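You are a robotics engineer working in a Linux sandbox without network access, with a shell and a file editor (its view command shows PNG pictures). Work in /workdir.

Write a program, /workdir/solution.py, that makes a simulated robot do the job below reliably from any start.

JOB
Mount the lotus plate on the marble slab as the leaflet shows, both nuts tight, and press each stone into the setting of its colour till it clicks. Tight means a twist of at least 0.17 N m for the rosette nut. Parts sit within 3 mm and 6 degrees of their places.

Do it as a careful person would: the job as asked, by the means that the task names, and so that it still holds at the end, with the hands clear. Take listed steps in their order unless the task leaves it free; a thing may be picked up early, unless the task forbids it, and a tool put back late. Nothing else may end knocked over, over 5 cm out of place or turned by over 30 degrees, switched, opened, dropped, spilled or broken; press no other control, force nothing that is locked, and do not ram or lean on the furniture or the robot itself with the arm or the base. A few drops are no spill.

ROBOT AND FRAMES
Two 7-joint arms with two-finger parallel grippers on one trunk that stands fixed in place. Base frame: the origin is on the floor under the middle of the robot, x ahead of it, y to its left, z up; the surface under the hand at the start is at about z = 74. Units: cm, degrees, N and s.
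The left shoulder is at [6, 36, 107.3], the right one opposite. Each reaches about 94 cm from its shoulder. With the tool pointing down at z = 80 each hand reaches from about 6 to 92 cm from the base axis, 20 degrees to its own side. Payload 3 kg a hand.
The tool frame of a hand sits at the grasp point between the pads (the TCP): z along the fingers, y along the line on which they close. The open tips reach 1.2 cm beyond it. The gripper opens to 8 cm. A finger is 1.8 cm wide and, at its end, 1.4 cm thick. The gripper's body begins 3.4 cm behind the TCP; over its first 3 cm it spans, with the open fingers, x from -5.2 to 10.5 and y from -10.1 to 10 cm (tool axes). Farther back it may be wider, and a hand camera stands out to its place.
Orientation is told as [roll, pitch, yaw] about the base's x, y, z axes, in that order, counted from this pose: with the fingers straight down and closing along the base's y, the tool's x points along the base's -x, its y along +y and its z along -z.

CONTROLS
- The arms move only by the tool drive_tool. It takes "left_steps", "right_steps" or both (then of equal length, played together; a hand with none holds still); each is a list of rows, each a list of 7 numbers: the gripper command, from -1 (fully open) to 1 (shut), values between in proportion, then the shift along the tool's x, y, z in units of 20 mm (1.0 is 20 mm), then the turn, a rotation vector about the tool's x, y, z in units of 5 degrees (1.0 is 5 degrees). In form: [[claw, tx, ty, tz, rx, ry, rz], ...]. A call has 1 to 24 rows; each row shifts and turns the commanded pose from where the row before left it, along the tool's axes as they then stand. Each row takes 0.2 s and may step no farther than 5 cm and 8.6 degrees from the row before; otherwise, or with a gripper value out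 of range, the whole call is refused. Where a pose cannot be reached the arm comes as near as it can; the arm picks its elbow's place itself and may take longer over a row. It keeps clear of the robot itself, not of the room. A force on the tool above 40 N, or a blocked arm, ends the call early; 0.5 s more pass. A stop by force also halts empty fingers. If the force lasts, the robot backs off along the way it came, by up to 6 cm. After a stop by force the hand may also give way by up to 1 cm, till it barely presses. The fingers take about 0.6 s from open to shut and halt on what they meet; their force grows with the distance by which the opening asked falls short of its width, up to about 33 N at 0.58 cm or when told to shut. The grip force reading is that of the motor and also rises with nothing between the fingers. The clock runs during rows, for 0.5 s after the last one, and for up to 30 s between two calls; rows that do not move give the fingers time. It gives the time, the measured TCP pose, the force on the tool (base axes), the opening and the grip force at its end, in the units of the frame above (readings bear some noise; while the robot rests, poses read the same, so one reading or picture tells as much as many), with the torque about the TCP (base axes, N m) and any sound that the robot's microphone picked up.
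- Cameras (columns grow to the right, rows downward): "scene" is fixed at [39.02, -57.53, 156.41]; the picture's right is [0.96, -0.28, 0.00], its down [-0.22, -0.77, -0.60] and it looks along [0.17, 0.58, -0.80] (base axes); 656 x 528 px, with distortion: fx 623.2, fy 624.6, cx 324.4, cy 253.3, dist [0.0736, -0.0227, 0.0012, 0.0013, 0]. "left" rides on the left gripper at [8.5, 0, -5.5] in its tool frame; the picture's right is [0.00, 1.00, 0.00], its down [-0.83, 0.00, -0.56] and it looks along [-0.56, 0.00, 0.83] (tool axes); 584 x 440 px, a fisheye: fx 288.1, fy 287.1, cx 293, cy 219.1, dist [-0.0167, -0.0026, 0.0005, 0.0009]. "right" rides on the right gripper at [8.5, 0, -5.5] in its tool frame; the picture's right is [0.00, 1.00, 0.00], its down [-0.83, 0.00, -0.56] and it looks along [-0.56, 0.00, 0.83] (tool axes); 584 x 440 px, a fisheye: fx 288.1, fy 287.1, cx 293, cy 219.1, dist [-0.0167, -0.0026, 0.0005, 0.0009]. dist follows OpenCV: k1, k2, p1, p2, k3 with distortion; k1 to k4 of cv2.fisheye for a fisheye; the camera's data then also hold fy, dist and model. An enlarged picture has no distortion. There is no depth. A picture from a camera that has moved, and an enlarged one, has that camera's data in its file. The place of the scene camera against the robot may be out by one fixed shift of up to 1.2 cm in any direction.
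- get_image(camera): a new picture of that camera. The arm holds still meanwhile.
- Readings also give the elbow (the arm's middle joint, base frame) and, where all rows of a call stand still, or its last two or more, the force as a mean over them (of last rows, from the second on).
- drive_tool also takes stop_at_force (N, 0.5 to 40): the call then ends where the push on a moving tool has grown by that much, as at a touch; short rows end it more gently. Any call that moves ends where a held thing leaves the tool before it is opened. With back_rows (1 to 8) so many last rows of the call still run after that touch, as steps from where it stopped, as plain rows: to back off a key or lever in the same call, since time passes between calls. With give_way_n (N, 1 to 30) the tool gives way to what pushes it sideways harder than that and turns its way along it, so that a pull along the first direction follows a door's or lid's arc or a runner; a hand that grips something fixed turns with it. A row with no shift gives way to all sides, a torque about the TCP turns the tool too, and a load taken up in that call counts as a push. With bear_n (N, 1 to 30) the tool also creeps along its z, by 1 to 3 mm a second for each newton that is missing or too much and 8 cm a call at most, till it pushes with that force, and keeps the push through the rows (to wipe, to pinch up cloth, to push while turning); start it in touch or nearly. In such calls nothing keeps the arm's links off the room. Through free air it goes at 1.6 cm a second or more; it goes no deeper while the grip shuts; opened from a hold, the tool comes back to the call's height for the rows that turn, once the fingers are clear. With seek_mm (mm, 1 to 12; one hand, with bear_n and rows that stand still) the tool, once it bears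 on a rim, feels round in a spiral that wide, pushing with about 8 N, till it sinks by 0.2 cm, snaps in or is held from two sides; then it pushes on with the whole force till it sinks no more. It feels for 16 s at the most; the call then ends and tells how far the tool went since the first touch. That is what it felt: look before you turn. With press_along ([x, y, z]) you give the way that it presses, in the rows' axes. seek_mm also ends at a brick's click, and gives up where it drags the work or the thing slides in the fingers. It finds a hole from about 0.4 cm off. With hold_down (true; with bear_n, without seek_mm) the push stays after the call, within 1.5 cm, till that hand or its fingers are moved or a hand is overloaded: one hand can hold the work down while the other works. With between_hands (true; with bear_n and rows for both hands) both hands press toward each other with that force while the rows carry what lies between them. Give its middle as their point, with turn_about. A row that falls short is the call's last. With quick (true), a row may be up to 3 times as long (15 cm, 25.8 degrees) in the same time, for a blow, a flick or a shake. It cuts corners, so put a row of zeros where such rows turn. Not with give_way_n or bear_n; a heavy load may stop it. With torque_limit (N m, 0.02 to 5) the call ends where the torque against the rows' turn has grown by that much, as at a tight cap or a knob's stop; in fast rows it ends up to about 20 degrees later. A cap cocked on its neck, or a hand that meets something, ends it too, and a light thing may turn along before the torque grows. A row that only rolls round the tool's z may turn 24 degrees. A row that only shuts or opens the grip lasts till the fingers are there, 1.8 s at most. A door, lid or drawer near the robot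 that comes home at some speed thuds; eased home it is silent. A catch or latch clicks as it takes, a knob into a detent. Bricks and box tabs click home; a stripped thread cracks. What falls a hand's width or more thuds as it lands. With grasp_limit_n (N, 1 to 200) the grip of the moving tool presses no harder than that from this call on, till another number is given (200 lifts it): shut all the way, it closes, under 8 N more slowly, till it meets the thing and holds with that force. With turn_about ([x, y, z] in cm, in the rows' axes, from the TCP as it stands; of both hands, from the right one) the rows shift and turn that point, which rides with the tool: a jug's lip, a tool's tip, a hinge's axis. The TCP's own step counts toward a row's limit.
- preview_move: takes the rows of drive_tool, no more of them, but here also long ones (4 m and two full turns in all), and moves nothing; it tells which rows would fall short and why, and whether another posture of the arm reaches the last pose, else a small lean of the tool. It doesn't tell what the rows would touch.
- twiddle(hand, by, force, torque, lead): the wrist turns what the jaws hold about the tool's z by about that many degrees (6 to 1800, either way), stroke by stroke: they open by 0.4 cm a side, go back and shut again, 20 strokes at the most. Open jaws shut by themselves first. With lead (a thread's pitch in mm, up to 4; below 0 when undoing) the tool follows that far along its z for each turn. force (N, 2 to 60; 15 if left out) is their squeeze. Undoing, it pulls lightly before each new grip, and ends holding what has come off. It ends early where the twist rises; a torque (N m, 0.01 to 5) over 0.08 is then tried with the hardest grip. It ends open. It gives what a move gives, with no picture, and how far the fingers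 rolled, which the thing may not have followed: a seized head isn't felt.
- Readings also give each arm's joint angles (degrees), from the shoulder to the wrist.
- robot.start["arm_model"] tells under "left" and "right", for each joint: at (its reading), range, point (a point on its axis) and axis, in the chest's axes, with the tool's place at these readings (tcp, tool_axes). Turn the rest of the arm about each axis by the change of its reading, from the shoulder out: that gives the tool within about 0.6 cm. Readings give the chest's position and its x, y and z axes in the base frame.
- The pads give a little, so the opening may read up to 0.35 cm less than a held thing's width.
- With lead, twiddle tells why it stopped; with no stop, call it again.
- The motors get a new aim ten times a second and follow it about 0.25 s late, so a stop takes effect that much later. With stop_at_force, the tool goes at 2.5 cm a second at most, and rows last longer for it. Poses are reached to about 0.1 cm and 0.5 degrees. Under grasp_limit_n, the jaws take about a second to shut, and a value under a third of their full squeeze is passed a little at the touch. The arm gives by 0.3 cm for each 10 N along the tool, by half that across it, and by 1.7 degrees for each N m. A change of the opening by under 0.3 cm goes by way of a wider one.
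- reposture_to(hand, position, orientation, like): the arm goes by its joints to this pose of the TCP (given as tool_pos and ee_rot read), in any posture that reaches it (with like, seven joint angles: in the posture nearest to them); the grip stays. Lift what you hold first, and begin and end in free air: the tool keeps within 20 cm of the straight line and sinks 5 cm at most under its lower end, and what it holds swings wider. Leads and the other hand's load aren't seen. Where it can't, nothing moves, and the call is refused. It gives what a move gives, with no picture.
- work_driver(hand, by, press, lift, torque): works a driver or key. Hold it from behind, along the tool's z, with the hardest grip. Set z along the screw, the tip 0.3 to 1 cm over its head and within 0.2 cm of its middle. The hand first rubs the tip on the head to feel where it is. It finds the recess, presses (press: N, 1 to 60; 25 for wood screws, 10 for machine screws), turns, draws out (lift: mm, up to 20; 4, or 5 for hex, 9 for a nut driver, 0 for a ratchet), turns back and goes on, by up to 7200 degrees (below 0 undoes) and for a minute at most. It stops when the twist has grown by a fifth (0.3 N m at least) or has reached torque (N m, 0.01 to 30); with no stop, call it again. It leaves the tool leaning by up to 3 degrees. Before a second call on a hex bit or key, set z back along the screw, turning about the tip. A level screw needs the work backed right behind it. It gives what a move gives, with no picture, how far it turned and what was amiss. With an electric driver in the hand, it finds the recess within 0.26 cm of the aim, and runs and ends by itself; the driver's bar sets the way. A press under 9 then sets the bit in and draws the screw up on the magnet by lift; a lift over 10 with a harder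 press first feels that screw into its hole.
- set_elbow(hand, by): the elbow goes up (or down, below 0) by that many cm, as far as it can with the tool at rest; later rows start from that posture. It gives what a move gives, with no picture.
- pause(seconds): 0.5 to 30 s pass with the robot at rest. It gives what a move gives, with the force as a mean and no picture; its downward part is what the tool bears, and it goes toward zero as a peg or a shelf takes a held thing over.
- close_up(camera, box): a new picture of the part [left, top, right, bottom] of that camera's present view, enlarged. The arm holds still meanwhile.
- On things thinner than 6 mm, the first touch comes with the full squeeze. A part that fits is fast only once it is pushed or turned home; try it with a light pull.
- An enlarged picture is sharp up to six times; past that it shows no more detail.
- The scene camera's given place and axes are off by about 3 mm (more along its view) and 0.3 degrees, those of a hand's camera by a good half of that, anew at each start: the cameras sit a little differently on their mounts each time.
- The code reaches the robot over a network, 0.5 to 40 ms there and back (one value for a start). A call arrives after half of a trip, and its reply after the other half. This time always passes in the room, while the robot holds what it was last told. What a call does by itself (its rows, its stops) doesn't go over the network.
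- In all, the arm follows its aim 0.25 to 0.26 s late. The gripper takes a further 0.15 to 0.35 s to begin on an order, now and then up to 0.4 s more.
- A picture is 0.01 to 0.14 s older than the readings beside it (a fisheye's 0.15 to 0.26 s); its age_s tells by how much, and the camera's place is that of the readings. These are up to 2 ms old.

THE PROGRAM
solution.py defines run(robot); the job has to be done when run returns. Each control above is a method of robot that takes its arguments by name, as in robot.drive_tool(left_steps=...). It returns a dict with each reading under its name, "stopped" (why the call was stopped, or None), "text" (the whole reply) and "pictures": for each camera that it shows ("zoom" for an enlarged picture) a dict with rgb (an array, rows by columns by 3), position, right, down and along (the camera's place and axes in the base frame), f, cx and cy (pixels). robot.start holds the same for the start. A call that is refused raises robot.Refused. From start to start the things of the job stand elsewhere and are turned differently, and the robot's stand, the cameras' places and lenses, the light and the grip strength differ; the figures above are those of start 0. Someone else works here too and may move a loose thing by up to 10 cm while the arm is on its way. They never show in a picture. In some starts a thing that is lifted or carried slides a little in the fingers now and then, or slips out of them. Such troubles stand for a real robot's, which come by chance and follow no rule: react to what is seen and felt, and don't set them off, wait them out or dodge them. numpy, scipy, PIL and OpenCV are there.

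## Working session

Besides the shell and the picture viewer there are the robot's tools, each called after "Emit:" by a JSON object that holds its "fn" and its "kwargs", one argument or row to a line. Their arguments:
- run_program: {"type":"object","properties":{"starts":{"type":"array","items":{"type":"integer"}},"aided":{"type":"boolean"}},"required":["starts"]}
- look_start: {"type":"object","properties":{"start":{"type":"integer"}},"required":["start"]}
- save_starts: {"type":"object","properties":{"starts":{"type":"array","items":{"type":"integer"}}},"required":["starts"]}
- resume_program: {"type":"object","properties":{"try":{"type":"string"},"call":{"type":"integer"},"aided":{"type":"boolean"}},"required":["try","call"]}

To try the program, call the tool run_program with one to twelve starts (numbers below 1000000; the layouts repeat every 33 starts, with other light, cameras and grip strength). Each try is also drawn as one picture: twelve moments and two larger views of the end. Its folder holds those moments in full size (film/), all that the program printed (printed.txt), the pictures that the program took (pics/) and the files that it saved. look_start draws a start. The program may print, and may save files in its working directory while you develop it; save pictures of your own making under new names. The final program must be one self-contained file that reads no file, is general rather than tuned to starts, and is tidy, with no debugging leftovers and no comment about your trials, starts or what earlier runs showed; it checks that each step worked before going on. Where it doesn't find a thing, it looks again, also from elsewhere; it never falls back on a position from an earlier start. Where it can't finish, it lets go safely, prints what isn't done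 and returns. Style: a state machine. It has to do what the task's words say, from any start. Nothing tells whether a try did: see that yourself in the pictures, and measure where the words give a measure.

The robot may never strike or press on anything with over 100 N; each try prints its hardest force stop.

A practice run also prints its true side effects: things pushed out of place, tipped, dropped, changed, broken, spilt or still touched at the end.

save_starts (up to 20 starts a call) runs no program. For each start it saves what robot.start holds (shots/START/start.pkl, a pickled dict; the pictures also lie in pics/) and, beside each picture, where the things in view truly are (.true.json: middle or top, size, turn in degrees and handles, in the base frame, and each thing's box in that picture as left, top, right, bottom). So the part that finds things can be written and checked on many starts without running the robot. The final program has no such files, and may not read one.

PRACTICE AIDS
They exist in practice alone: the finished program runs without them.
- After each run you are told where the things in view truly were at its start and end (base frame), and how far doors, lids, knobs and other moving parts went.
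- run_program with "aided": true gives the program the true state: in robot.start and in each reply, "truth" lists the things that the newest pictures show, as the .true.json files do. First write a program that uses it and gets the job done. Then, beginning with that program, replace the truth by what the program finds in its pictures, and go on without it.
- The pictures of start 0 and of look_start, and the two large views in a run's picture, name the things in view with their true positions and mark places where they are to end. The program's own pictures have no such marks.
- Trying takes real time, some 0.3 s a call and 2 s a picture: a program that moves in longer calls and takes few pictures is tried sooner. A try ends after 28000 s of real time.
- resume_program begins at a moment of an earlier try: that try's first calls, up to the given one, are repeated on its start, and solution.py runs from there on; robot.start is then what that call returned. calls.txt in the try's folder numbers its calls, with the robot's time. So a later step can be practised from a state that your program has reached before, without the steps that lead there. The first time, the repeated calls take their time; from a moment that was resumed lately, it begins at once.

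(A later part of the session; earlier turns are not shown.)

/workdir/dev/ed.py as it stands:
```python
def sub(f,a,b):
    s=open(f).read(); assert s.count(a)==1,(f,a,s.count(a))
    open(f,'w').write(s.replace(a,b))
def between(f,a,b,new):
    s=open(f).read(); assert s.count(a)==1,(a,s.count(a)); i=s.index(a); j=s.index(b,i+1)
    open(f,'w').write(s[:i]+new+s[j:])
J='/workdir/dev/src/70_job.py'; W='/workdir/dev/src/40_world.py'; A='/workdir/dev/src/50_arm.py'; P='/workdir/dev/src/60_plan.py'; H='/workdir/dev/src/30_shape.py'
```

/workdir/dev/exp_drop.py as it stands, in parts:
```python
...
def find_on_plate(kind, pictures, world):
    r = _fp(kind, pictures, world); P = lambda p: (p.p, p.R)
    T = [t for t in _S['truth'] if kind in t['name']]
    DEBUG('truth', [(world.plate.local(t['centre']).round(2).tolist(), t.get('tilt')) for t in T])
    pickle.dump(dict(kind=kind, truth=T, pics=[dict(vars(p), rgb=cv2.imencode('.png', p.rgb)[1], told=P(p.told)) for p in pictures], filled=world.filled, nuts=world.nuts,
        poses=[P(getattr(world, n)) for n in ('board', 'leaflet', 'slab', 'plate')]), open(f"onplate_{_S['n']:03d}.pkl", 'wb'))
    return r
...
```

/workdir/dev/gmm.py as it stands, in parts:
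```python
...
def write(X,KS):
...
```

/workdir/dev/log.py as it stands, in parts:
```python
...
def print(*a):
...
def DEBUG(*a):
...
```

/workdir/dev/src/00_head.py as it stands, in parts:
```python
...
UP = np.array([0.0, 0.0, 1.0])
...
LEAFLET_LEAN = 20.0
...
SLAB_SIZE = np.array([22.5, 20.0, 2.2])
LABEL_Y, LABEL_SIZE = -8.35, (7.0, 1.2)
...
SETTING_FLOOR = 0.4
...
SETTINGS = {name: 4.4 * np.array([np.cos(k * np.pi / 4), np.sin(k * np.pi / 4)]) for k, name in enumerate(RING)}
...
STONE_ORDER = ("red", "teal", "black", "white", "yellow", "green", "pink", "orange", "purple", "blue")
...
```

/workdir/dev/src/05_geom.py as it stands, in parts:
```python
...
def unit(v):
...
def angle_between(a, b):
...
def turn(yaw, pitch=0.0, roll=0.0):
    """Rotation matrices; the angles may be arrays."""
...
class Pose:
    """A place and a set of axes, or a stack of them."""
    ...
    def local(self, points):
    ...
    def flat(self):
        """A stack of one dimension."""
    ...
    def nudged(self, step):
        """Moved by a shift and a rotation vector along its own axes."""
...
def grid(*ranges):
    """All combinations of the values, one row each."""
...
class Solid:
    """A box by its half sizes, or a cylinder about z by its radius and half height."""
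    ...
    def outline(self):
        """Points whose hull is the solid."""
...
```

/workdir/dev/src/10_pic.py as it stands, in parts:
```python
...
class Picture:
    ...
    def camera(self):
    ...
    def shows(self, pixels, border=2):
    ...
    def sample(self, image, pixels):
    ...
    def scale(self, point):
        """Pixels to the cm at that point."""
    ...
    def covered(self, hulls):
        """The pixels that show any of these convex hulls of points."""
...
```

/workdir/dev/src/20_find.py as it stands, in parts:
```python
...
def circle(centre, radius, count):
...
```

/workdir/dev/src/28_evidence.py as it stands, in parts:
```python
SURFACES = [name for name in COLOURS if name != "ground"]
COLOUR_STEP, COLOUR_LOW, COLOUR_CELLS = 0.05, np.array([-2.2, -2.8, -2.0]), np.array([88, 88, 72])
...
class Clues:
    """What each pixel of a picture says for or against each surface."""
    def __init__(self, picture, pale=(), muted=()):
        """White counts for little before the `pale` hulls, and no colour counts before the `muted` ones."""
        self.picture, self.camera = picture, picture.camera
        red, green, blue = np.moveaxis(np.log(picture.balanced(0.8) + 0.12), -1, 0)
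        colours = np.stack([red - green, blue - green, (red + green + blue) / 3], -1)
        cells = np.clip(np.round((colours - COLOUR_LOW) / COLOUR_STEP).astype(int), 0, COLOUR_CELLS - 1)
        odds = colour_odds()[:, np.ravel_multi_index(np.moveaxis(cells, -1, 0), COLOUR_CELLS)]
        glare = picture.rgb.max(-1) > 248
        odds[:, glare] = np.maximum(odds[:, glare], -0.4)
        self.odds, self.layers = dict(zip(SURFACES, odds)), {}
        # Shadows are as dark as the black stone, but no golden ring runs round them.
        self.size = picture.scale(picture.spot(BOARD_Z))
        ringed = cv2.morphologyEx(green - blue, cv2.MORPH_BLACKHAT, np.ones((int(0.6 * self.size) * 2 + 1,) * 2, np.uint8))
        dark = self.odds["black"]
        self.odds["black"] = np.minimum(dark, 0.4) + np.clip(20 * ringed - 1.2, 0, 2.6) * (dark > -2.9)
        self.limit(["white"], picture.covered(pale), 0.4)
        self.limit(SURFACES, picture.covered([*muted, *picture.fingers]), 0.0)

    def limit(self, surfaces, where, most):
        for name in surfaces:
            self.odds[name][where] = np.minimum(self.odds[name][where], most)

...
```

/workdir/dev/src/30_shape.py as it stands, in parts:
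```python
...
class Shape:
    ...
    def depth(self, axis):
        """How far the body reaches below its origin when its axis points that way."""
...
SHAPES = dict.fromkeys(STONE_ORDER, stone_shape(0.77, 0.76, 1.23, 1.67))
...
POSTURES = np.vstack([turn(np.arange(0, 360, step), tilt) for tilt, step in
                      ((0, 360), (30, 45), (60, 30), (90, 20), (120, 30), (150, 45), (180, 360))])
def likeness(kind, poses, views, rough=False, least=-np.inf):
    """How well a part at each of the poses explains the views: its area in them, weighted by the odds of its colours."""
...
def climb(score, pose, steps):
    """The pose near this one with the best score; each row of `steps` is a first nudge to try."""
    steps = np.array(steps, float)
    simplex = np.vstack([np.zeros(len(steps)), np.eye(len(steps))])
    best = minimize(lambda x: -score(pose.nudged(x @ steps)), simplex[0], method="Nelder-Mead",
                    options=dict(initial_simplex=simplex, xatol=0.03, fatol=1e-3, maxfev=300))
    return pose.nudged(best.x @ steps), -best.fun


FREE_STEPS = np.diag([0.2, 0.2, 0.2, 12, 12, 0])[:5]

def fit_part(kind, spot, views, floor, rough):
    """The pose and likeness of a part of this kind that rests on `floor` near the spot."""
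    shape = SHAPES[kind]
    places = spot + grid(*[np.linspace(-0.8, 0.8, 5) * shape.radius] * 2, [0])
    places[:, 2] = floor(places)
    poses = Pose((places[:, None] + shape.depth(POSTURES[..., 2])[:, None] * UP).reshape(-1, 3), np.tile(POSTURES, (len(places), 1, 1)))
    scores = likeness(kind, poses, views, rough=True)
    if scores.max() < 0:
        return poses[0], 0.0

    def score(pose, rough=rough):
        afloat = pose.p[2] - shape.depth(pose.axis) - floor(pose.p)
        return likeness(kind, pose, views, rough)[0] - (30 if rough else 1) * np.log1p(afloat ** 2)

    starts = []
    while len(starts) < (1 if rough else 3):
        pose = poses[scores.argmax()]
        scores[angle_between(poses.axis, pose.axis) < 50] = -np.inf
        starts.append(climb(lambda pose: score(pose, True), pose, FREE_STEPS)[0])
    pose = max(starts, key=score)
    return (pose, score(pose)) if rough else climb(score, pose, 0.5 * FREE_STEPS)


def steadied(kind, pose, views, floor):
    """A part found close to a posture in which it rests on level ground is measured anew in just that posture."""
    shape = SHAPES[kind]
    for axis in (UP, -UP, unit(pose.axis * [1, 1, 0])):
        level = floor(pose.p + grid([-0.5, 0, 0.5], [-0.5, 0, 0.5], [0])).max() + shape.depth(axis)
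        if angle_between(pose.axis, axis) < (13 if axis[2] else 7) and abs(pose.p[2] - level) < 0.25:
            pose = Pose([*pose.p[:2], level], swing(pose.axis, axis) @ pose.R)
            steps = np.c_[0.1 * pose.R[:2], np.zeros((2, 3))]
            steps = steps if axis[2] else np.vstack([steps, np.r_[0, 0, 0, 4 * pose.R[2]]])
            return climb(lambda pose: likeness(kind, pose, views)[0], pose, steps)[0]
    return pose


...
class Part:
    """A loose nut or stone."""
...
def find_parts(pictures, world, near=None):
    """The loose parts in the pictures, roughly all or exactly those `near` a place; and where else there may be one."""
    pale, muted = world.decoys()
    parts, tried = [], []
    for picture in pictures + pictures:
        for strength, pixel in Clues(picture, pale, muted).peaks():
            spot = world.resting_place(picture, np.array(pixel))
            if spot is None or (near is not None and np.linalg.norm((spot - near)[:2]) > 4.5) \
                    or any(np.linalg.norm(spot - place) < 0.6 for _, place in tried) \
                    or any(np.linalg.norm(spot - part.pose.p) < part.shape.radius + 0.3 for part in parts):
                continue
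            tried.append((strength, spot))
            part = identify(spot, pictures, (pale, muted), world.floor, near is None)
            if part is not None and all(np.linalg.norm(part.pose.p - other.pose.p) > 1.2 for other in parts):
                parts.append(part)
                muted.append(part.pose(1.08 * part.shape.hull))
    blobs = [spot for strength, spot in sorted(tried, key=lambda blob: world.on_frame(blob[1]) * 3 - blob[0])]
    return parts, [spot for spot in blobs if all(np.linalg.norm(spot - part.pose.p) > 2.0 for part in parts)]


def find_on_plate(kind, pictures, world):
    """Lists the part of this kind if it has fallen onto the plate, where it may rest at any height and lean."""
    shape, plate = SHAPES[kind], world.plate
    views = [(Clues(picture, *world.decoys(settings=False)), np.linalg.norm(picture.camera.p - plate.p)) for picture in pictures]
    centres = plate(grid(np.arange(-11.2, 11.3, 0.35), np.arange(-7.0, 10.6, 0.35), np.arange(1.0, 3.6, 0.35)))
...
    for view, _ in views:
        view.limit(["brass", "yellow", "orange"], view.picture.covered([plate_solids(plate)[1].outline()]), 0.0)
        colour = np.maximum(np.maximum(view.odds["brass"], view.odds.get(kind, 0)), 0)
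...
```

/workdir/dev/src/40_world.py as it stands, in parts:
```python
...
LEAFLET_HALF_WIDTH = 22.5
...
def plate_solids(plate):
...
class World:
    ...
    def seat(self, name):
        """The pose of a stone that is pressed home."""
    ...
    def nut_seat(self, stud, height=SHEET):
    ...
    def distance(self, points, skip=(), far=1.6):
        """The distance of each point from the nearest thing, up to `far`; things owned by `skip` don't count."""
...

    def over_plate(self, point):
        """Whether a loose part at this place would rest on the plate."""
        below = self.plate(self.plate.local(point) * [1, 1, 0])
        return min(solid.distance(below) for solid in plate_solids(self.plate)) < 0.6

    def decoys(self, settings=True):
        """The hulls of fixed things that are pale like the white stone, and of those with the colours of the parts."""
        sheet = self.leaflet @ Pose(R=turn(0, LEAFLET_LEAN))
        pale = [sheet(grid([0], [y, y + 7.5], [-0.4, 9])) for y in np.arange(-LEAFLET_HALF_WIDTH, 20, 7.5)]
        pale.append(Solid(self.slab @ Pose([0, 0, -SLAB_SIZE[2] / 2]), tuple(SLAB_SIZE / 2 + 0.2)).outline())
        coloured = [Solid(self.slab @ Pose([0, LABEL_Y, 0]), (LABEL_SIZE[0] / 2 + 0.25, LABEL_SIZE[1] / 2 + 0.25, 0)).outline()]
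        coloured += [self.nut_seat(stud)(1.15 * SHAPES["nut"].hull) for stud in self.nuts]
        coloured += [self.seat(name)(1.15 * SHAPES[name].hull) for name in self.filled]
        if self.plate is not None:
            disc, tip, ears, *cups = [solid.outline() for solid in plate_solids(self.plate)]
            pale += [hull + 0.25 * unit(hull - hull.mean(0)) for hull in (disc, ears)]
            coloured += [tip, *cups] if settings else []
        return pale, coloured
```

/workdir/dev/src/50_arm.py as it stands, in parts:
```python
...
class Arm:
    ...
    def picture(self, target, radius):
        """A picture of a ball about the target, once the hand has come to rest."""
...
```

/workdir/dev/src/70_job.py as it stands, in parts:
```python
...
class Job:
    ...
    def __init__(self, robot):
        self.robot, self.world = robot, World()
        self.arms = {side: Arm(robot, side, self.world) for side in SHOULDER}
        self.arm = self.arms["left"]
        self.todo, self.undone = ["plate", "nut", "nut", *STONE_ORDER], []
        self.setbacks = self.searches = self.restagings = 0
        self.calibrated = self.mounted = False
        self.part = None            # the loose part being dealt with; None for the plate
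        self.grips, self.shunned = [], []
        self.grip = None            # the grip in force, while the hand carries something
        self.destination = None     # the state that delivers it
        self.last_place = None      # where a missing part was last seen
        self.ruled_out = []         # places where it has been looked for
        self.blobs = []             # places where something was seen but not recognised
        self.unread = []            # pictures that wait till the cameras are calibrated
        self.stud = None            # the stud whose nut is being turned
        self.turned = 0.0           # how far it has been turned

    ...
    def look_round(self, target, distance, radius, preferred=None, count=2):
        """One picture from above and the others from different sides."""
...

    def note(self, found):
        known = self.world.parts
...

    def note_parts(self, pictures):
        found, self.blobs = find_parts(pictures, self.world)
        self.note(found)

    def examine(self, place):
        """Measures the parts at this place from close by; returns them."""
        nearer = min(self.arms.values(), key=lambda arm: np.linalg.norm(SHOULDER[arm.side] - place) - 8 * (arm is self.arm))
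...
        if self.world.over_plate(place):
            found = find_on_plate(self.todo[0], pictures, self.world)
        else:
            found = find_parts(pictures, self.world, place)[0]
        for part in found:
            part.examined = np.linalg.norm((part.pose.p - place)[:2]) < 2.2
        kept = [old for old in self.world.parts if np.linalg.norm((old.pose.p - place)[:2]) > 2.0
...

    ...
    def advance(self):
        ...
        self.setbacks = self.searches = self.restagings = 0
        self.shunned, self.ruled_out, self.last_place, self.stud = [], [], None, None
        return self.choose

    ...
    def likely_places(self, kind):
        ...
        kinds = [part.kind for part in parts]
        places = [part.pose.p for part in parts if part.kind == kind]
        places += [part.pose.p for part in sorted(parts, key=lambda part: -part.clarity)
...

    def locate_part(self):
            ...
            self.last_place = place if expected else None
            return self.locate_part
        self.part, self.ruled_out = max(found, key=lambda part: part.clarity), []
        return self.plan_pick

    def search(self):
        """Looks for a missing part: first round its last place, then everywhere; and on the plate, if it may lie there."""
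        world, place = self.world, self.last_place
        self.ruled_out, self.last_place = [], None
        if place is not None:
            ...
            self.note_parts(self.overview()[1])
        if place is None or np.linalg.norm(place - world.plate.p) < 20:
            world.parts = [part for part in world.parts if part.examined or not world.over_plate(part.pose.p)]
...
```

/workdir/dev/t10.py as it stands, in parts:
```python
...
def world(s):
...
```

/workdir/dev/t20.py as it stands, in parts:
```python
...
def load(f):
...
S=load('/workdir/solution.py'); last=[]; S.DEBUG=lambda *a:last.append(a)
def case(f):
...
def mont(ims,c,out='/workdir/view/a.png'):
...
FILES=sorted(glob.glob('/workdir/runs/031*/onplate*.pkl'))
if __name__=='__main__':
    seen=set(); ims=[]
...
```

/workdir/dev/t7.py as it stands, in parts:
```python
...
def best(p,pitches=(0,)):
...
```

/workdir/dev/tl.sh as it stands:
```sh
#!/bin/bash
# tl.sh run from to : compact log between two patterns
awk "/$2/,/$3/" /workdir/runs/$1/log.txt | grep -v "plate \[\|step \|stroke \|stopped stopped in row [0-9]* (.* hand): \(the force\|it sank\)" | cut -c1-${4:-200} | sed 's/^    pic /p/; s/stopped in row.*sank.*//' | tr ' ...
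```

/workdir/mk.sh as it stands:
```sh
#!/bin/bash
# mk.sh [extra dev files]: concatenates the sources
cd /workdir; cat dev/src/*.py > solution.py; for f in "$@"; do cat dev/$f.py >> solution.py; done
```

View /workdir/view/a.png

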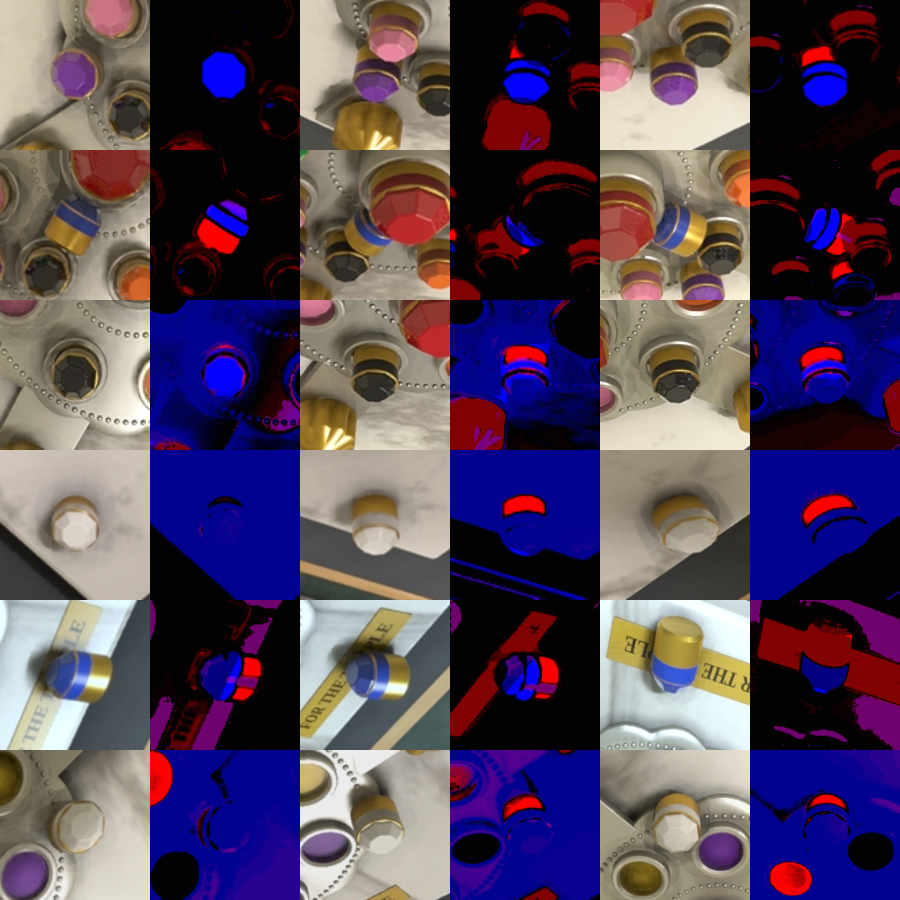

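```bash
cd /workdir/dev && python - <<'E'
from ed import *
between(W,'    def over_plate(self','        return pale, coloured','''    def over_slab(self, point):
        return (np.abs(self.slab.local(point)[:2]) < SLAB_SIZE[:2] / 2).all()

    def pale_things(self):
        """The hulls of the fixed things that look like the white stone."""
        sheet = self.leaflet @ Pose(R=turn(0, LEAFLET_LEAN))
        hulls = [sheet(grid([0], [y, y + 7.5], [-0.4, 9])) for y in np.arange(-LEAFLET_HALF_WIDTH, 20, 7.5)]
        hulls.append(Solid(self.slab @ Pose([0, 0, -SLAB_SIZE[2] / 2]), tuple(SLAB_SIZE / 2 + 0.2)).outline())
        sheets = [solid.outline() for solid in plate_solids(self.plate)[:3]] if self.plate is not None else []
        return hulls + [hull + 0.25 * unit(hull - hull.mean(0)) for hull in sheets]

    def inlays(self, names=SETTINGS):
        """The hulls of the golden label, the plate's golden tip and these coloured settings."""
        label = Solid(self.slab @ Pose([0, LABEL_Y, 0]), (LABEL_SIZE[0] / 2 + 0.25, LABEL_SIZE[1] / 2 + 0.25, 0))
        solids = plate_solids(self.plate) if self.plate is not None else []
        return [solid.outline() for solid in [label, *solids[1:2], *(cup for cup in solids if cup.owner in names)]]

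    def fitted_parts(self):
        """The hulls of the nuts and stones that are in place."""
        bodies = [("nut", self.nut_seat(stud)) for stud in self.nuts] + [(name, self.seat(name)) for name in self.filled]
        return [pose(1.15 * SHAPES[kind].hull) for kind, pose in bodies]
''')
sub(W,"        return pale, coloured\n","")
sub(H,"    pale, muted = world.decoys()\n","    pale, muted = world.pale_things(), world.inlays() + world.fitted_parts()\n")
s=open(H).read(); s=s[:s.index('def find_on_plate')]+'''def slab_clues(picture, world):
    """Clues to a part on the slab or plate: gold inlays don't speak for it, and the parts in place may hide it."""
    view = Clues(picture, world.pale_things())
    view.limit(["brass", "yellow", "orange", "black"], picture.covered(world.inlays(["yellow", "orange"])), 0.0)
    view.limit(SURFACES, picture.covered(world.fitted_parts()), 0.0, 0.0)
    return view


def find_on_slab(kind, pictures, world):
    """Where a part of this kind that has fallen onto the slab or plate fits best, at any height and lean."""
    shape, slab, clues = SHAPES[kind], world.slab, [slab_clues(picture, world) for picture in pictures]
    centres = slab(grid(np.arange(-11.2, 11.3, 0.4), np.arange(-10, 10.1, 0.4), np.arange(0.8, 3.3, 0.4)))
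    votes = np.where(world.distance(centres, ["plate", *world.parts, *(set(SETTINGS) - set(world.filled))]) > 0.5, 1.0, 0.0)
    for view in clues:
        colour = np.maximum(np.maximum(view.odds["brass"], view.odds.get(kind, 0)), 0)
        colour = cv2.GaussianBlur(colour, (0, 0), 0.5 * shape.radius * view.size)
        pixels = view.picture.pixels(centres)[:, None]
        votes *= (view.picture.shows(pixels) * view.picture.sample(colour, pixels) + 0.3).ravel()

    def fit(centre):
        views = [(view, np.linalg.norm(view.camera.p - centre)) for view in clues]
        below = slab(slab.local(centre) * [1, 1, 0] + 0.1 * UP)
        floor = SETTING_FLOOR * any(solid.distance(below) < 0 for solid in plate_solids(world.plate))

        def score(pose, rough=False):
            sunk = np.maximum(floor + shape.depth(pose.axis) - slab.local(pose.p)[..., 2], 0)
            return likeness(kind, pose, views, rough, LEAST) / shape.section - 10 * sunk ** 2

        poses = (Pose(centre + grid(*[(-0.3, 0, 0.3)] * 3))[:, None] @ Pose(R=POSTURES)[None]).flat()
        pose, clarity = best_posture(score, poses, score(poses, True), 2)
        return Part(kind, pose, clarity, 9.0)

    fits = []
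    for _ in range(4):
        fits.append(fit(centres[votes.argmax()]))
        votes[np.linalg.norm(centres - centres[votes.argmax()], axis=1) < 1.6 * shape.radius] = 0
    return max(fits, key=lambda part: part.clarity)

LEAST=-3
'''
open(H,'w').write(s)
between(H,'''    starts = []
    while len(starts)''','def steadied','''    if rough:
        return climb(score, poses[scores.argmax()], FREE_STEPS)
    return best_posture(score, poses, scores, 3)


''')
sub(H,'def fit_part(kind','''def best_posture(score, poses, scores, tries):
    """Climbs roughly from the best few poses of unlike lean, then exactly from the best outcome."""
    starts = []
    for _ in range(tries):
        pose = poses[scores.argmax()]
        scores[angle_between(poses.axis, pose.axis) < 50] = -np.inf
        starts.append(climb(lambda pose: score(pose, True), pose, FREE_STEPS)[0])
    return climb(score, max(starts, key=score), 0.5 * FREE_STEPS)


def fit_part(kind''')
sub(H,"    return climb(score, max(starts, key=score), 0.5 * FREE_STEPS)","    return climb(score, max(starts, key=score), 0.5 * FREE_STEPS)")
sub(H,"    return pose.nudged(best.x @ steps), -best.fun","    return pose.nudged(best.x @ steps), -float(best.fun)")
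EV='/workdir/dev/src/28_evidence.py'
sub(EV,'''    def limit(self, surfaces, where, most):
        for name in surfaces:
            self.odds[name][where] = np.minimum(self.odds[name][where], most)''','''    def limit(self, surfaces, where, most, least=None):
        for name in surfaces:
            self.odds[name][where] = np.clip(self.odds[name][where], least, most)''')
E
grep -n "def fit_part" -A22 src/30_shape.py; cd ..; ./mk.sh; cat > dev/t21.py <<'E'
from t20 import *
import multiprocessing as mp
S.LEAST=float(sys.argv[1])
def one(f):
    k,W,P,T=case(f); r=S.find_on_slab(k,P,W); q=W.plate.local(r.pose.p); tag=f.split('/')[-2][-2:]+':'+f[-7:-4]
    T=[t for t in T if all(p.shows(p.pixels(W.plate(t[0]))) for p in P[:2])]
    hit=[t for t in T if np.linalg.norm(t[0]-q)<0.6]; out=[]
    if hit: out.append((len(P),k,'hit',r.clarity,tag,np.linalg.norm(hit[0][0]-q),abs(r.pose.tilt-hit[0][1])))
    else: out.append((len(P),k,'miss' if T else 'neg',r.clarity,tag))
    later=[n for n in S.STONE_ORDER if k=='nut' or S.STONE_ORDER.index(n)>S.STONE_ORDER.index(k)]
    if later and len(P)==3:
        n=later[hash(int(f[-7:-4]))%min(len(later),4 if k=='nut' else 9)]; r=S.find_on_slab(n,P,W); out.append((3,n,'neg',r.clarity,tag))
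    return out
if __name__=='__main__':
    F=[];cnt={}
    for f in FILES:
        d=pickle.load(open(f,'rb')); key=(f.split('/')[-2],d['kind'],len(d['pics'])); cnt[key]=cnt.get(key,0)+1
        if cnt[key]<=2: F.append(f)
    t=time.time(); R=sum(mp.Pool(2).map(one,F),[]); print(len(F),round(time.time()-t))
    for n in (3,2):
        for k in S.SHAPES:
            g=lambda w:[r for r in R if r[:3]==(n,k,w)]
            print(n,k,'hit',' '.join(f'{r[3]:.1f}' for r in sorted(g('hit'),key=lambda r:r[3])),'| neg',' '.join(f'{r[3]:.1f}' for r in sorted(g('neg'),key=lambda r:-r[3])[:4]),'| miss',' '.join(f'{r[4]}={r[3]:.1f}' for r in g('miss')))
    print('err',np.percentile([r[5:] for r in R if r[2]=='hit' and r[0]==2],[50,90,100],axis=0).round(2).tolist())
E
cd dev; OMP_NUM_THREADS=1 timeout 570 python t21.py -3
```

```text
114:def fit_part(kind, spot, views, floor, rough):
115-    """The pose and likeness of a part of this kind that rests on `floor` near the spot."""
116-    shape = SHAPES[kind]
117-    places = spot + grid(*[np.linspace(-0.8, 0.8, 5) * shape.radius] * 2, [0])
118-    places[:, 2] = floor(places)
119-    poses = Pose((places[:, None] + shape.depth(POSTURES[..., 2])[:, None] * UP).reshape(-1, 3), np.tile(POSTURES, (len(places), 1, 1)))
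120-    scores = likeness(kind, poses, views, rough=True)
121-    if scores.max() < 0:
122-        return poses[0], 0.0
123-
124-    def score(pose, rough=rough):
125-        afloat = pose.p[2] - shape.depth(pose.axis) - floor(pose.p)
126-        return likeness(kind, pose, views, rough)[0] - (30 if rough else 1) * np.log1p(afloat ** 2)
127-
128-    if rough:
129-        return climb(score, poses[scores.argmax()], FREE_STEPS)
130-    return best_posture(score, poses, scores, 3)
131-
132-
133-def steadied(kind, pose, views, floor):
134-    """A part found close to a posture in which it rests on level ground is measured anew in just that posture."""
135-    shape = SHAPES[kind]
136-    for axis in (UP, -UP, unit(pose.axis * [1, 1, 0])):
123 257
3 red hit 2.7 2.8 | neg 1.1 1.0 0.7 0.6 | miss 
3 teal hit 1.5 1.5 1.6 1.7 1.8 | neg -0.5 | miss 
3 black hit 1.2 1.2 1.3 1.3 1.3 1.5 1.5 1.7 | neg 0.2 -0.0 | miss 65:168=-0.1 65:203=-0.0
3 white hit 0.3 0.3 | neg 3.1 2.8 2.4 0.8 | miss 61:250=0.1 61:283=0.1 95:297=0.1 95:330=0.1
3 yellow hit 0.2 2.4 2.6 3.2 3.3 | neg 0.5 0.5 0.0 -0.0 | miss 
3 green hit 3.0 3.1 3.1 | neg 0.0 0.0 -0.0 -0.3 | miss 
3 pink hit 2.3 2.6 | neg 0.2 0.1 0.0 -0.0 | miss 
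3 orange hit 0.1 0.2 0.3 0.8 0.8 2.9 | neg 0.1 0.0 0.0 -0.0 | miss 
3 purple hit 1.8 2.0 2.0 2.5 3.1 | neg 0.7 0.6 0.2 0.2 | miss 
3 blue hit 0.9 0.9 0.9 1.2 1.6 1.6 1.8 | neg 2.5 2.5 2.3 0.7 | miss 
3 nut hit 1.9 2.5 2.5 2.5 2.7 2.9 | neg 0.3 0.2 0.1 | miss 56:087=2.9
2 red hit 3.5 3.9 | neg  | miss 
2 teal hit 2.2 2.3 2.4 2.5 | neg  | miss 
2 black hit 2.1 | neg 0.6 0.4 0.3 0.3 | miss 65:264=0.3
2 white hit 0.5 0.7 | neg 0.3 0.2 0.2 0.2 | miss 61:361=0.2
2 yellow hit 2.8 2.9 2.9 | neg 0.0 -1.1 | miss 56:305=-0.1 56:308=-0.3
2 green hit 2.8 2.9 2.9 | neg  | miss 
2 pink hit 2.8 3.4 | neg  | miss 
2 orange hit 0.4 0.5 1.6 3.6 | neg  | miss 55:300=0.0
2 purple hit 3.0 3.0 3.0 3.4 | neg -0.0 -0.0 | miss 
2 blue hit 2.0 2.3 3.0 3.0 | neg 1.5 0.7 0.2 -0.0 | miss 
2 nut hit 2.8 3.3 3.5 3.8 3.9 | neg  | miss 
err [[0.09, 1.36], [0.14, 4.65], [0.33, 16.12]]
```

```bash
cd /workdir/dev && python - <<'E'
from ed import *
between(H,'def slab_clues','def find_on_slab','''def slab_clues(kind, picture, world):
    """Clues to a part on the slab or plate: gold inlays don't speak for it, and the parts in place may hide it."""
    view = Clues(picture, world.pale_things())
    view.limit(["brass", "black"], picture.covered(world.inlays(["yellow", "orange"] if kind == "white" else [])), 0.0)
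    view.limit(SURFACES, picture.covered(world.fitted_parts()), 0.0, 0.0)
    return view


''')
sub(H,"[slab_clues(picture, world)","[slab_clues(kind, picture, world)")
sub('/workdir/dev/t21.py',"    if later and len(P)==3:","    if later and len(P)==3 and not T:")
sub('/workdir/dev/t21.py',"        n=later[hash(int(f[-7:-4]))%min(len(later),4 if k=='nut' else 9)]; r=S.find_on_slab(n,P,W); out.append((3,n,'neg',r.clarity,tag))","        for n in later: r=S.find_on_slab(n,P,W); out.append((3,n,'neg',r.clarity,tag))")
E
cd ..; ./mk.sh; cd dev;  OMP_NUM_THREADS=1 timeout 570 python t21.py -1
```

```text
123 281
3 red hit 2.9 3.1 | neg 1.1 1.1 1.0 | miss 
3 teal hit 1.7 1.9 1.9 2.0 2.1 | neg 1.0 1.0 0.9 0.9 | miss 
3 black hit 1.4 1.4 1.5 1.5 1.5 1.5 1.6 1.7 1.7 1.9 | neg 0.8 0.6 0.4 0.3 | miss 
3 white hit 0.6 | neg 1.0 0.9 0.7 0.3 | miss 61:250=0.2 61:283=0.3 65:319=0.2 95:297=0.2 95:330=0.2
3 yellow hit 2.5 2.5 2.8 3.3 3.3 | neg 1.5 1.4 1.4 1.3 | miss 
3 green hit 3.2 3.2 3.2 | neg 1.1 1.1 1.0 1.0 | miss 
3 pink hit 2.4 2.7 | neg 1.2 1.2 1.1 1.1 | miss 
3 orange hit 1.8 1.8 2.4 2.6 2.8 3.0 | neg 1.1 1.1 1.0 1.0 | miss 
3 purple hit 2.1 2.2 2.3 2.7 3.2 | neg 1.3 1.3 1.2 1.2 | miss 
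3 blue hit 1.1 1.3 1.6 2.0 2.1 2.2 | neg 1.1 1.0 1.0 1.0 | miss 55:452=1.1
3 nut hit 2.4 2.5 2.5 2.6 2.7 2.9 3.0 | neg 0.7 0.3 0.3 | miss 
2 red hit 3.6 4.0 | neg  | miss 
2 teal hit 2.3 2.5 2.6 2.7 | neg  | miss 
2 black hit 1.7 2.1 | neg 1.0 0.8 0.8 0.8 | miss 
2 white hit 0.8 | neg 0.6 0.6 0.6 0.5 | miss 56:277=0.7 61:361=0.2
2 yellow hit 2.7 2.9 3.0 3.5 3.5 | neg 1.8 1.6 | miss 
2 green hit 2.8 2.9 2.9 | neg  | miss 
2 pink hit 2.8 3.5 | neg  | miss 
2 orange hit 2.4 3.0 3.4 3.4 3.5 | neg  | miss 
2 purple hit 2.7 3.5 3.5 3.8 | neg 0.0 -0.0 | miss 
2 blue hit 2.2 2.4 3.1 3.1 | neg 2.1 1.4 0.5 -0.0 | miss 
2 nut hit 3.4 3.5 3.6 3.8 3.9 | neg  | miss 
err [[0.09, 1.56], [0.16, 4.25], [0.47, 51.2]]
```

```bash
cd /workdir/dev && cat > t22.py <<'E'
from t20 import *
ims=[]
for tag in ['65:286','95:297','61:250','56:277','56:244']:
    f=[f for f in FILES if f.split('/')[-2][-2:]+':'+f[-7:-4]==tag]
    if not f: continue
    k,W,P,T=case(f[0]); c=W.plate(T[0][0]); r=S.find_on_slab(k,P,W)
    cl=[S.slab_clues(k,p,W) for p in P]; V=[(v,np.linalg.norm(v.camera.p-c)) for v in cl]; sec=S.SHAPES[k].section
    poses=(S.Pose(c+S.grid(*[(-.15,0,.15)]*3))[:,None]@S.Pose(R=S.turn(np.arange(0,360,15),T[0][1]))[None]).flat(); pose=poses[S.likeness(k,poses,V).argmax()]
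    pose,b=S.climb(lambda p:S.likeness(k,p,V)[0],pose,S.FREE_STEPS*.5)
    print(tag,k,T[0][1],round(b/sec,2),[round(S.likeness(k,pose,[v])[0]/sec,2) for v in V],(pose.p-c).round(2),'found',W.plate.local(r.pose.p).round(1),round(r.clarity,2))
    for p,v in list(zip(P,cl))+[(P[0],cl[0])]*(3-len(P)):
        x,y=p.pixels(c).round().astype(int); h=int(1.7*p.scale(c)); sl=np.s_[max(y-h,0):y+h,max(x-h,0):x+h]
        g=np.uint8(np.clip(np.dstack([v.odds[k],v.odds[k]*0-3,v.odds['brass']])*42+128,0,255))
        for q in p.pixels(pose(S.SHAPES[k].hull)): cv2.circle(g,tuple(q.round().astype(int)),0,(0,255,0),1)
        ims+=[cv2.resize(np.ascontiguousarray(p.rgb[sl][...,::-1]),(170,170)),cv2.resize(g[sl],(170,170))]
mont(ims,6)
E
python t22.py
```

```text
65:286 white 0 0.33 [np.float64(-0.26), np.float64(0.73), np.float64(0.51)] [-0.   -0.04  0.02] found [-7.   7.7  0.9] 0.3
95:297 white 0 0.06 [np.float64(-0.24), np.float64(0.32), np.float64(0.1)] [-0.06 -0.    0.01] found [-1.3  0.4  1.9] 0.11
61:250 white 60 -0.05 [np.float64(-0.1), np.float64(-0.27), np.float64(0.22)] [-0.   -0.04  0.06] found [-1.3  0.4  2.1] 0.13
56:277 white 46 0.45 [np.float64(1.06), np.float64(-0.15)] [-0.07  0.01 -0.1 ] found [ 1.9 -2.   1.4] 0.45
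```

View /workdir/view/a.png

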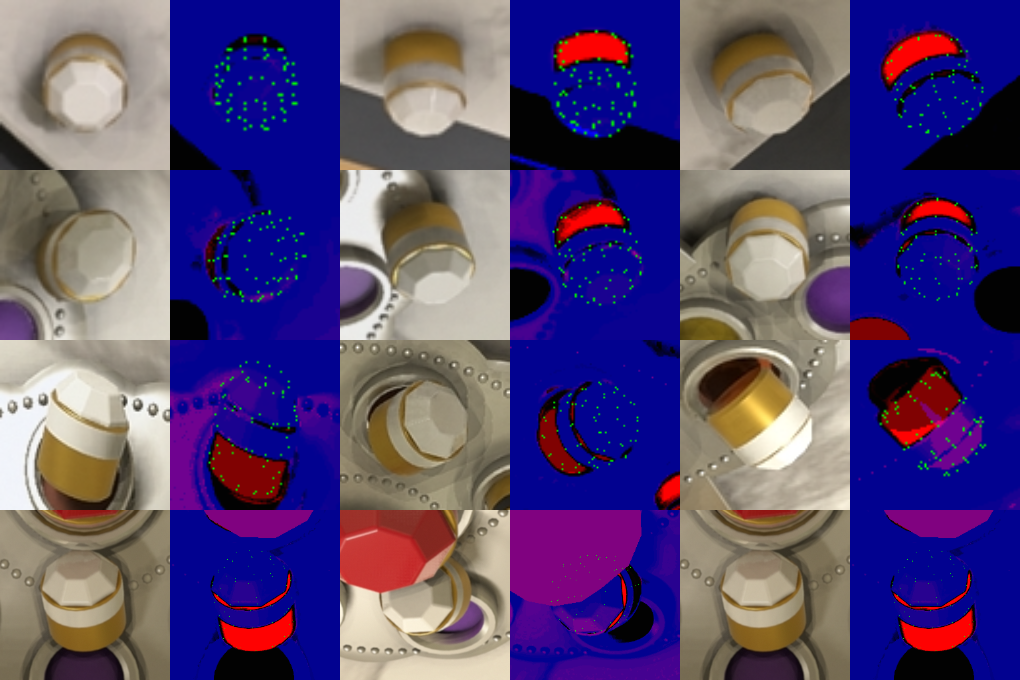

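```bash
cd /workdir/dev && python - <<'E'
from ed import *
EV='/workdir/dev/src/28_evidence.py'
sub(EV,'''        colours = np.stack([red - green, blue - green, (red + green + blue) / 3], -1)
        cells = np.clip(np.round((colours - COLOUR_LOW)''','''        self.colours = np.stack([red - green, blue - green, (red + green + blue) / 3], -1)
        cells = np.clip(np.round((self.colours - COLOUR_LOW)''')
between(H,'def slab_clues','def find_on_slab','''def slab_clues(kind, picture, world):
    """Clues to a part on the slab or plate: gold inlays don't speak for it, and the parts in place may hide it."""
    view = Clues(picture, world.pale_things())
    if kind == "white":
        # Only its golden band tells it from this pale ground, so half golden pixels count too.
        reddish, bluish, bright = np.moveaxis(view.colours, -1, 0)
        golden = np.where((np.abs(reddish - 0.2) < 0.2) & (bright > -0.2), np.clip(-15 * (bluish + GOLD), -3, 3), -3)
        view.odds.update(brass=np.maximum(view.odds["brass"], golden), white=np.maximum(view.odds["white"], -np.abs(golden)))
    view.limit(["brass", "black"], picture.covered(world.inlays(["yellow"] if kind == "white" else [])), 0.0)
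    view.limit(SURFACES, picture.covered(world.fitted_parts()), 0.0, 0.0)
    return view


''')
sub(H,'LEAST=-3','LEAST=-3; GOLD=0.36')
open('t23.py','w').write('''
from t20 import *
import multiprocessing as mp
def one(f):
    k,W,P,T=case(f); tag=f.split('/')[-2][-2:]+':'+f[-7:-4]
    T=[t for t in T if all(p.shows(p.pixels(W.plate(t[0]))) for p in P[:2])]
    if k!='white' and (T or k not in ('nut','red','teal','black')): return []
    r=S.find_on_slab('white',P,W); q=W.plate.local(r.pose.p)
    hit=[t for t in T if np.linalg.norm(t[0]-q)<0.6]
    return [(len(P),'hit' if hit else 'miss' if T else 'neg',round(r.clarity,1),tag,q.round().astype(int).tolist()[:2])]
for g in sys.argv[1:]:
    S.GOLD=float(g); R=sum(mp.Pool(2).map(one,FILES),[]); print(g)
    for n in (3,2):
        for w in ('hit','miss','neg'): print(' ',n,w,' '.join(f'{r[2]}'+(f'@{r[3]}{r[4]}' if w!='hit' else '') for r in sorted([r for r in R if r[:2]==(n,w)],key=lambda r:-r[2])[:20 if w=='hit' else 5]))
''')
E
cd ..; ./mk.sh; cd dev;  OMP_NUM_THREADS=1 timeout 570 python t23.py 0.3 0.36 0.42
```

```text
0.3
  3 hit 2.1 2.1 1.9 1.7 1.7 1.7 1.6 1.5 1.3 0.9 0.9 0.9
  3 miss -0.1@95:330[2, 6] -0.2@95:363[2, 6] -0.3@95:297[2, 6]
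  3 neg 0.8@61:087[1, -10] 0.3@55:060[-3, -11] 0.2@56:134[9, -7] 0.2@56:177[-4, 6] -0.0@95:107[2, 6]
  2 hit 0.9 0.8
  2 miss 0.7@61:361[-4, -3]
  2 neg 1.0@61:382[-2, -2] 0.5@65:256[1, 7] 0.4@56:281[-2, 7] 0.4@61:384[2, 6] 0.4@93:242[1, 7]
0.36
  3 hit 2.0 2.0 1.9 1.6 1.6 1.6 1.5 1.3 1.2 0.8 0.8 0.8
  3 miss -0.3@95:297[2, 6] -0.3@95:330[2, 6] -0.3@95:363[2, 6]
  3 neg 0.8@61:087[1, -10] 0.4@55:060[-3, -11] 0.2@56:134[9, -7] 0.1@56:177[9, -7] -0.1@95:107[2, 5]
  2 hit 0.9 0.8
  2 miss 0.6@61:361[-4, -3]
  2 neg 1.0@61:382[-2, -2] 0.4@56:281[-2, 6] 0.3@61:380[-2, 2] 0.3@65:256[1, 7] 0.3@93:242[1, 7]
0.42
  3 hit 1.9 1.9 1.9 1.5 1.5 1.5 1.3 1.2 1.1 0.6 0.6 0.6
  3 miss 0.1@95:363[-1, 0] -0.2@95:297[-2, 0] -0.2@95:330[-2, 0]
  3 neg 0.8@61:087[1, -10] 0.3@55:060[-3, -11] 0.2@56:134[9, -7] 0.1@56:177[8, -7] -0.1@95:107[2, 6]
  2 hit 0.8 0.7
  2 miss 0.7@61:361[-4, -3]
  2 neg 1.0@61:382[-2, -2] 0.4@65:256[1, 7] 0.3@56:281[-2, 7] 0.3@61:380[-2, 2] 0.3@93:242[1, 7]
```

```bash
cd /workdir/dev && python - <<'E'
from ed import *
s=open(H).read(); s=s[:s.index('def find_on_slab')]+'''def find_on_slab(kind, pictures, world):
    """Where a part of this kind that has fallen onto the slab or plate may rest, at any height and lean; the best fit first."""
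    shape, slab, clues = SHAPES[kind], world.slab, [slab_clues(kind, picture, world) for picture in pictures]
    centres = slab(grid(np.arange(-10.8, 11, 0.4), np.arange(-9.6, 9.8, 0.4), np.arange(0.8, 3.3, 0.4)))
    votes = np.where(world.distance(centres, ["plate", *world.parts, *(set(SETTINGS) - set(world.filled))]) > 0.5, 1.0, 0.0)
    for view in clues:
        colour = np.maximum(np.maximum(view.odds["brass"], view.odds.get(kind, 0)), 0)
        colour = cv2.GaussianBlur(colour, (0, 0), 0.5 * shape.radius * view.size)
        pixels = view.picture.pixels(centres)[:, None]
        votes *= (view.picture.shows(pixels) * view.picture.sample(colour, pixels) + 0.3).ravel()

    def trial(centre):
        views = [(view, np.linalg.norm(view.camera.p - centre)) for view in clues]
        below = slab(slab.local(centre) * [1, 1, 0] + 0.1 * UP)
        floor = SETTING_FLOOR * any(solid.distance(below) < 0 for solid in plate_solids(world.plate))

        def score(pose, rough=False):
            sunk = np.maximum(floor + shape.depth(pose.axis) - slab.local(pose.p)[..., 2], 0)
            return likeness(kind, pose, views, rough) / shape.section - 10 * sunk ** 2

        poses = (Pose(centre + grid(*[(-0.35, 0, 0.35)] * 3))[:, None] @ Pose(R=POSTURES)[None]).flat()
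        return score, poses, score(poses, True)

    trials = []
    for _ in range(16):
        centre = centres[votes.argmax()]
        votes[np.linalg.norm(centres - centre, axis=1) < 1.4 * shape.radius] = 0
        trials.append(trial(centre))
    fits = [best_posture(*tried, 2) for tried in sorted(trials, key=lambda tried: -tried[2].max())[:4]]
    return [Part(kind, pose, clarity, 9.0) for pose, clarity in sorted(fits, key=lambda fit: -fit[1])]
'''
s=s.replace('(bluish + GOLD)','(bluish + 0.34)').replace('-score(pose.nudged(x @ steps))','-np.squeeze(score(pose.nudged(x @ steps)))')
open(H,'w').write(s)
for t in ('t21.py','t23.py'):
    s=open(t).read().replace(',P,W)',',P,W)[0]'); open(t,'w').write(s)
between(J,'''        pictures = self.look_round(place, 17, 4, nearer)''','''        for part in found:
            part.examined''','''        if self.world.over_slab(place):
            best = find_on_slab(self.todo[0], self.look_round(place, 17, 4, nearer, 3), self.world)[0]
            DEBUG('on plate', best.kind, self.world.plate.local(best.pose.p), round(best.pose.tilt), best.clarity)
            found = [best] if best.clarity > (0.55 if best.kind == "white" else 1.1) else []
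        else:
            found = find_parts(self.look_round(place, 17, 4, nearer), self.world, place)[0]
''')
between(J,'    def note(self','    def examine(self','''    def note_parts(self, pictures):
        found, self.blobs = find_parts(pictures, self.world)
        known = self.world.parts
        known += [part for part in found if (part.clarity > 1.6 or not self.world.over_slab(part.pose.p))
                  and all(np.linalg.norm(part.pose.p - other.pose.p) > 1.2 for other in known)]

''')
between(J,'''        if place is None or np.linalg.norm(place - world.plate.p)''','''        return self.locate_part

    # ---''','''        if sum(part.kind == kind and part.clarity > 1.2 for part in world.parts) < self.todo.count(kind):
            fits = find_on_slab(kind, self.look_round(world.slab.p + UP, 24, 14, count=3), world)
            DEBUG('on plate', kind, world.plate.local(fits[0].pose.p), round(fits[0].pose.tilt), fits[0].clarity)
            self.hints = [part.pose.p for part in fits if part.clarity > 0.2]
''')
sub(J,"        world, place = self.world, self.last_place\n","        world, kind, place = self.world, self.todo[0], self.last_place\n")
sub(J,"and on the plate, if it may lie there.","and on the slab, if that is in vain.")
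sub(J,"        places = [part.pose.p for part in parts if part.kind == kind]","        places = self.hints + [part.pose.p for part in parts if part.kind == kind]")
sub(J,"        self.blobs = []             # places where something was seen but not recognised\n","        self.hints = []             # places on the slab where it seems to lie\n        self.blobs = []             # places where something was seen but not recognised\n")
sub(J,"        self.part, self.ruled_out = max(found, key=lambda part: part.clarity), []","        self.part, self.ruled_out, self.hints = max(found, key=lambda part: part.clarity), [], []")
sub(J,"self.shunned, self.ruled_out, self.last_place, self.stud = [], [], None, None","self.shunned, self.ruled_out, self.hints, self.last_place, self.stud = [], [], [], None, None")
s=open('exp_drop.py').read().replace('find_on_plate','find_on_slab').replace("    DEBUG('truth'","    DEBUG('truth'"); open('exp_drop.py','w').write(s)
E
cd ..; ./mk.sh; cd dev;  OMP_NUM_THREADS=1 timeout 570 python t23.py 0.34; cd ..;  dev/tl.sh 031_start93 'locate_part ..pink' 'locate_part ..orange' 200 1500
```

```text
0.34
  3 hit 2.1 2.0 2.0 1.7 1.6 1.6 1.4 1.4 1.4 0.9 0.9 0.9 0.6 0.6 0.6
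  3 miss 
  3 neg 0.8@61:087[1, -10] 0.4@55:060[-3, -11] 0.2@56:134[8, -7] 0.2@56:162[6, -7] 0.2@56:177[-4, 6]
  2 hit 1.3 0.9
  2 miss 0.5@56:277[2, -2]
  2 neg 1.3@61:382[-4, -4] 0.5@61:380[-5, 0] 0.4@61:224[-4, 0] 0.3@56:281[-2, 6] 0.3@65:256[-5, 8]
>locate_part l t=1753;p318;p319;>plan_pick l t=1764;>pick l t=1764;pick: no way was found to grip it;>recover l t=1764;>locate_part l t=1764;p320;p321;>plan_pick l t=1807;>pick l t=1807;pick: no way was found to grip it;>recover l t=1807;>locate_part l t=1807;p322;p323;>plan_pick l t=1850;>pick l t=1850;pick: no way was found to grip it;>recover l t=1850;>locate_part l t=1850;p324;p325;>plan_pick l t=1893;>pick l t=1893;pick: no way was found to grip it;>recover l t=1893;>locate_part l t=1893;p326;p327;>plan_pick l t=1936;>pick l t=1936;pick: no way was found to grip it;>recover l t=1936;>locate_part l t=1936;p328;p329;>plan_pick l t=1979;>pick l t=1979;pick: no way was found to grip it;>recover l t=1979;>locate_part l t=1979;p330;p331;>plan_pick l t=2022;>pick l t=2022;pick: no way was found to grip it;>recover l t=2022;>locate_part l t=2022;p332;p333;>plan_pick l t=2066;>pick l t=2066;pick: no way was found to grip it;>recover l t=2066;>locate_part l t=2066;p334;p335;>plan_pick l t=2109;>pick l t=2109;pick: no way was found to grip it;>recover l t=2109;>give_up l t=2109;>locate_part l t=2109;
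```

```bash
cd /workdir/dev; OMP_NUM_THREADS=1 timeout 575 python t21.py -3
```

```text
123 397
3 red hit 2.7 2.8 | neg 0.1 -0.0 -0.0 | miss 
3 teal hit 1.5 1.5 1.6 1.7 1.8 | neg -0.3 -0.3 -0.4 -0.5 | miss 
3 black hit 1.2 1.2 1.3 1.3 1.3 1.4 1.5 1.5 1.5 1.8 | neg 0.2 0.1 -0.1 -0.2 | miss 
3 white hit 0.6 0.6 0.9 0.9 1.6 2.1 | neg 0.8 0.4 0.2 0.2 | miss 
3 yellow hit 2.4 2.6 2.7 3.2 3.3 | neg 1.0 0.7 0.6 0.5 | miss 
3 green hit 2.9 3.0 3.0 | neg 0.1 0.0 0.0 -0.1 | miss 
3 pink hit 2.3 2.6 | neg 0.3 0.3 0.0 0.0 | miss 
3 orange hit 1.7 1.8 2.2 2.3 2.9 2.9 | neg 0.4 0.0 0.0 0.0 | miss 
3 purple hit 1.9 2.0 2.0 2.7 3.1 | neg 0.4 0.4 0.3 0.2 | miss 
3 blue hit 0.9 1.0 1.0 1.2 1.6 1.7 1.8 | neg 0.4 0.0 0.0 0.0 | miss 
3 nut hit 2.3 2.5 2.5 2.5 2.6 2.7 2.9 | neg 0.3 0.1 0.0 | miss 
2 red hit 3.5 3.6 | neg  | miss 
2 teal hit 2.3 2.4 2.5 2.6 | neg  | miss 
2 black hit 1.7 2.0 | neg 0.4 0.4 0.3 0.3 | miss 
2 white hit 0.9 1.3 | neg 0.5 0.3 0.2 0.2 | miss 56:277=0.5
2 yellow hit 2.7 2.9 3.0 3.4 3.4 | neg 1.1 0.8 | miss 
2 green hit 3.1 3.2 3.3 | neg  | miss 
2 pink hit 3.1 3.3 | neg  | miss 
2 orange hit 2.0 3.0 3.3 3.3 3.4 | neg  | miss 
2 purple hit 3.0 3.4 3.6 3.7 | neg 0.0 -0.0 | miss 
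2 blue hit 2.2 2.3 2.9 3.0 | neg 1.5 0.7 0.3 0.1 | miss 
2 nut hit 3.2 3.5 3.5 3.7 3.8 | neg  | miss 
err [[0.09, 1.18], [0.14, 3.6], [0.18, 6.89]]
```

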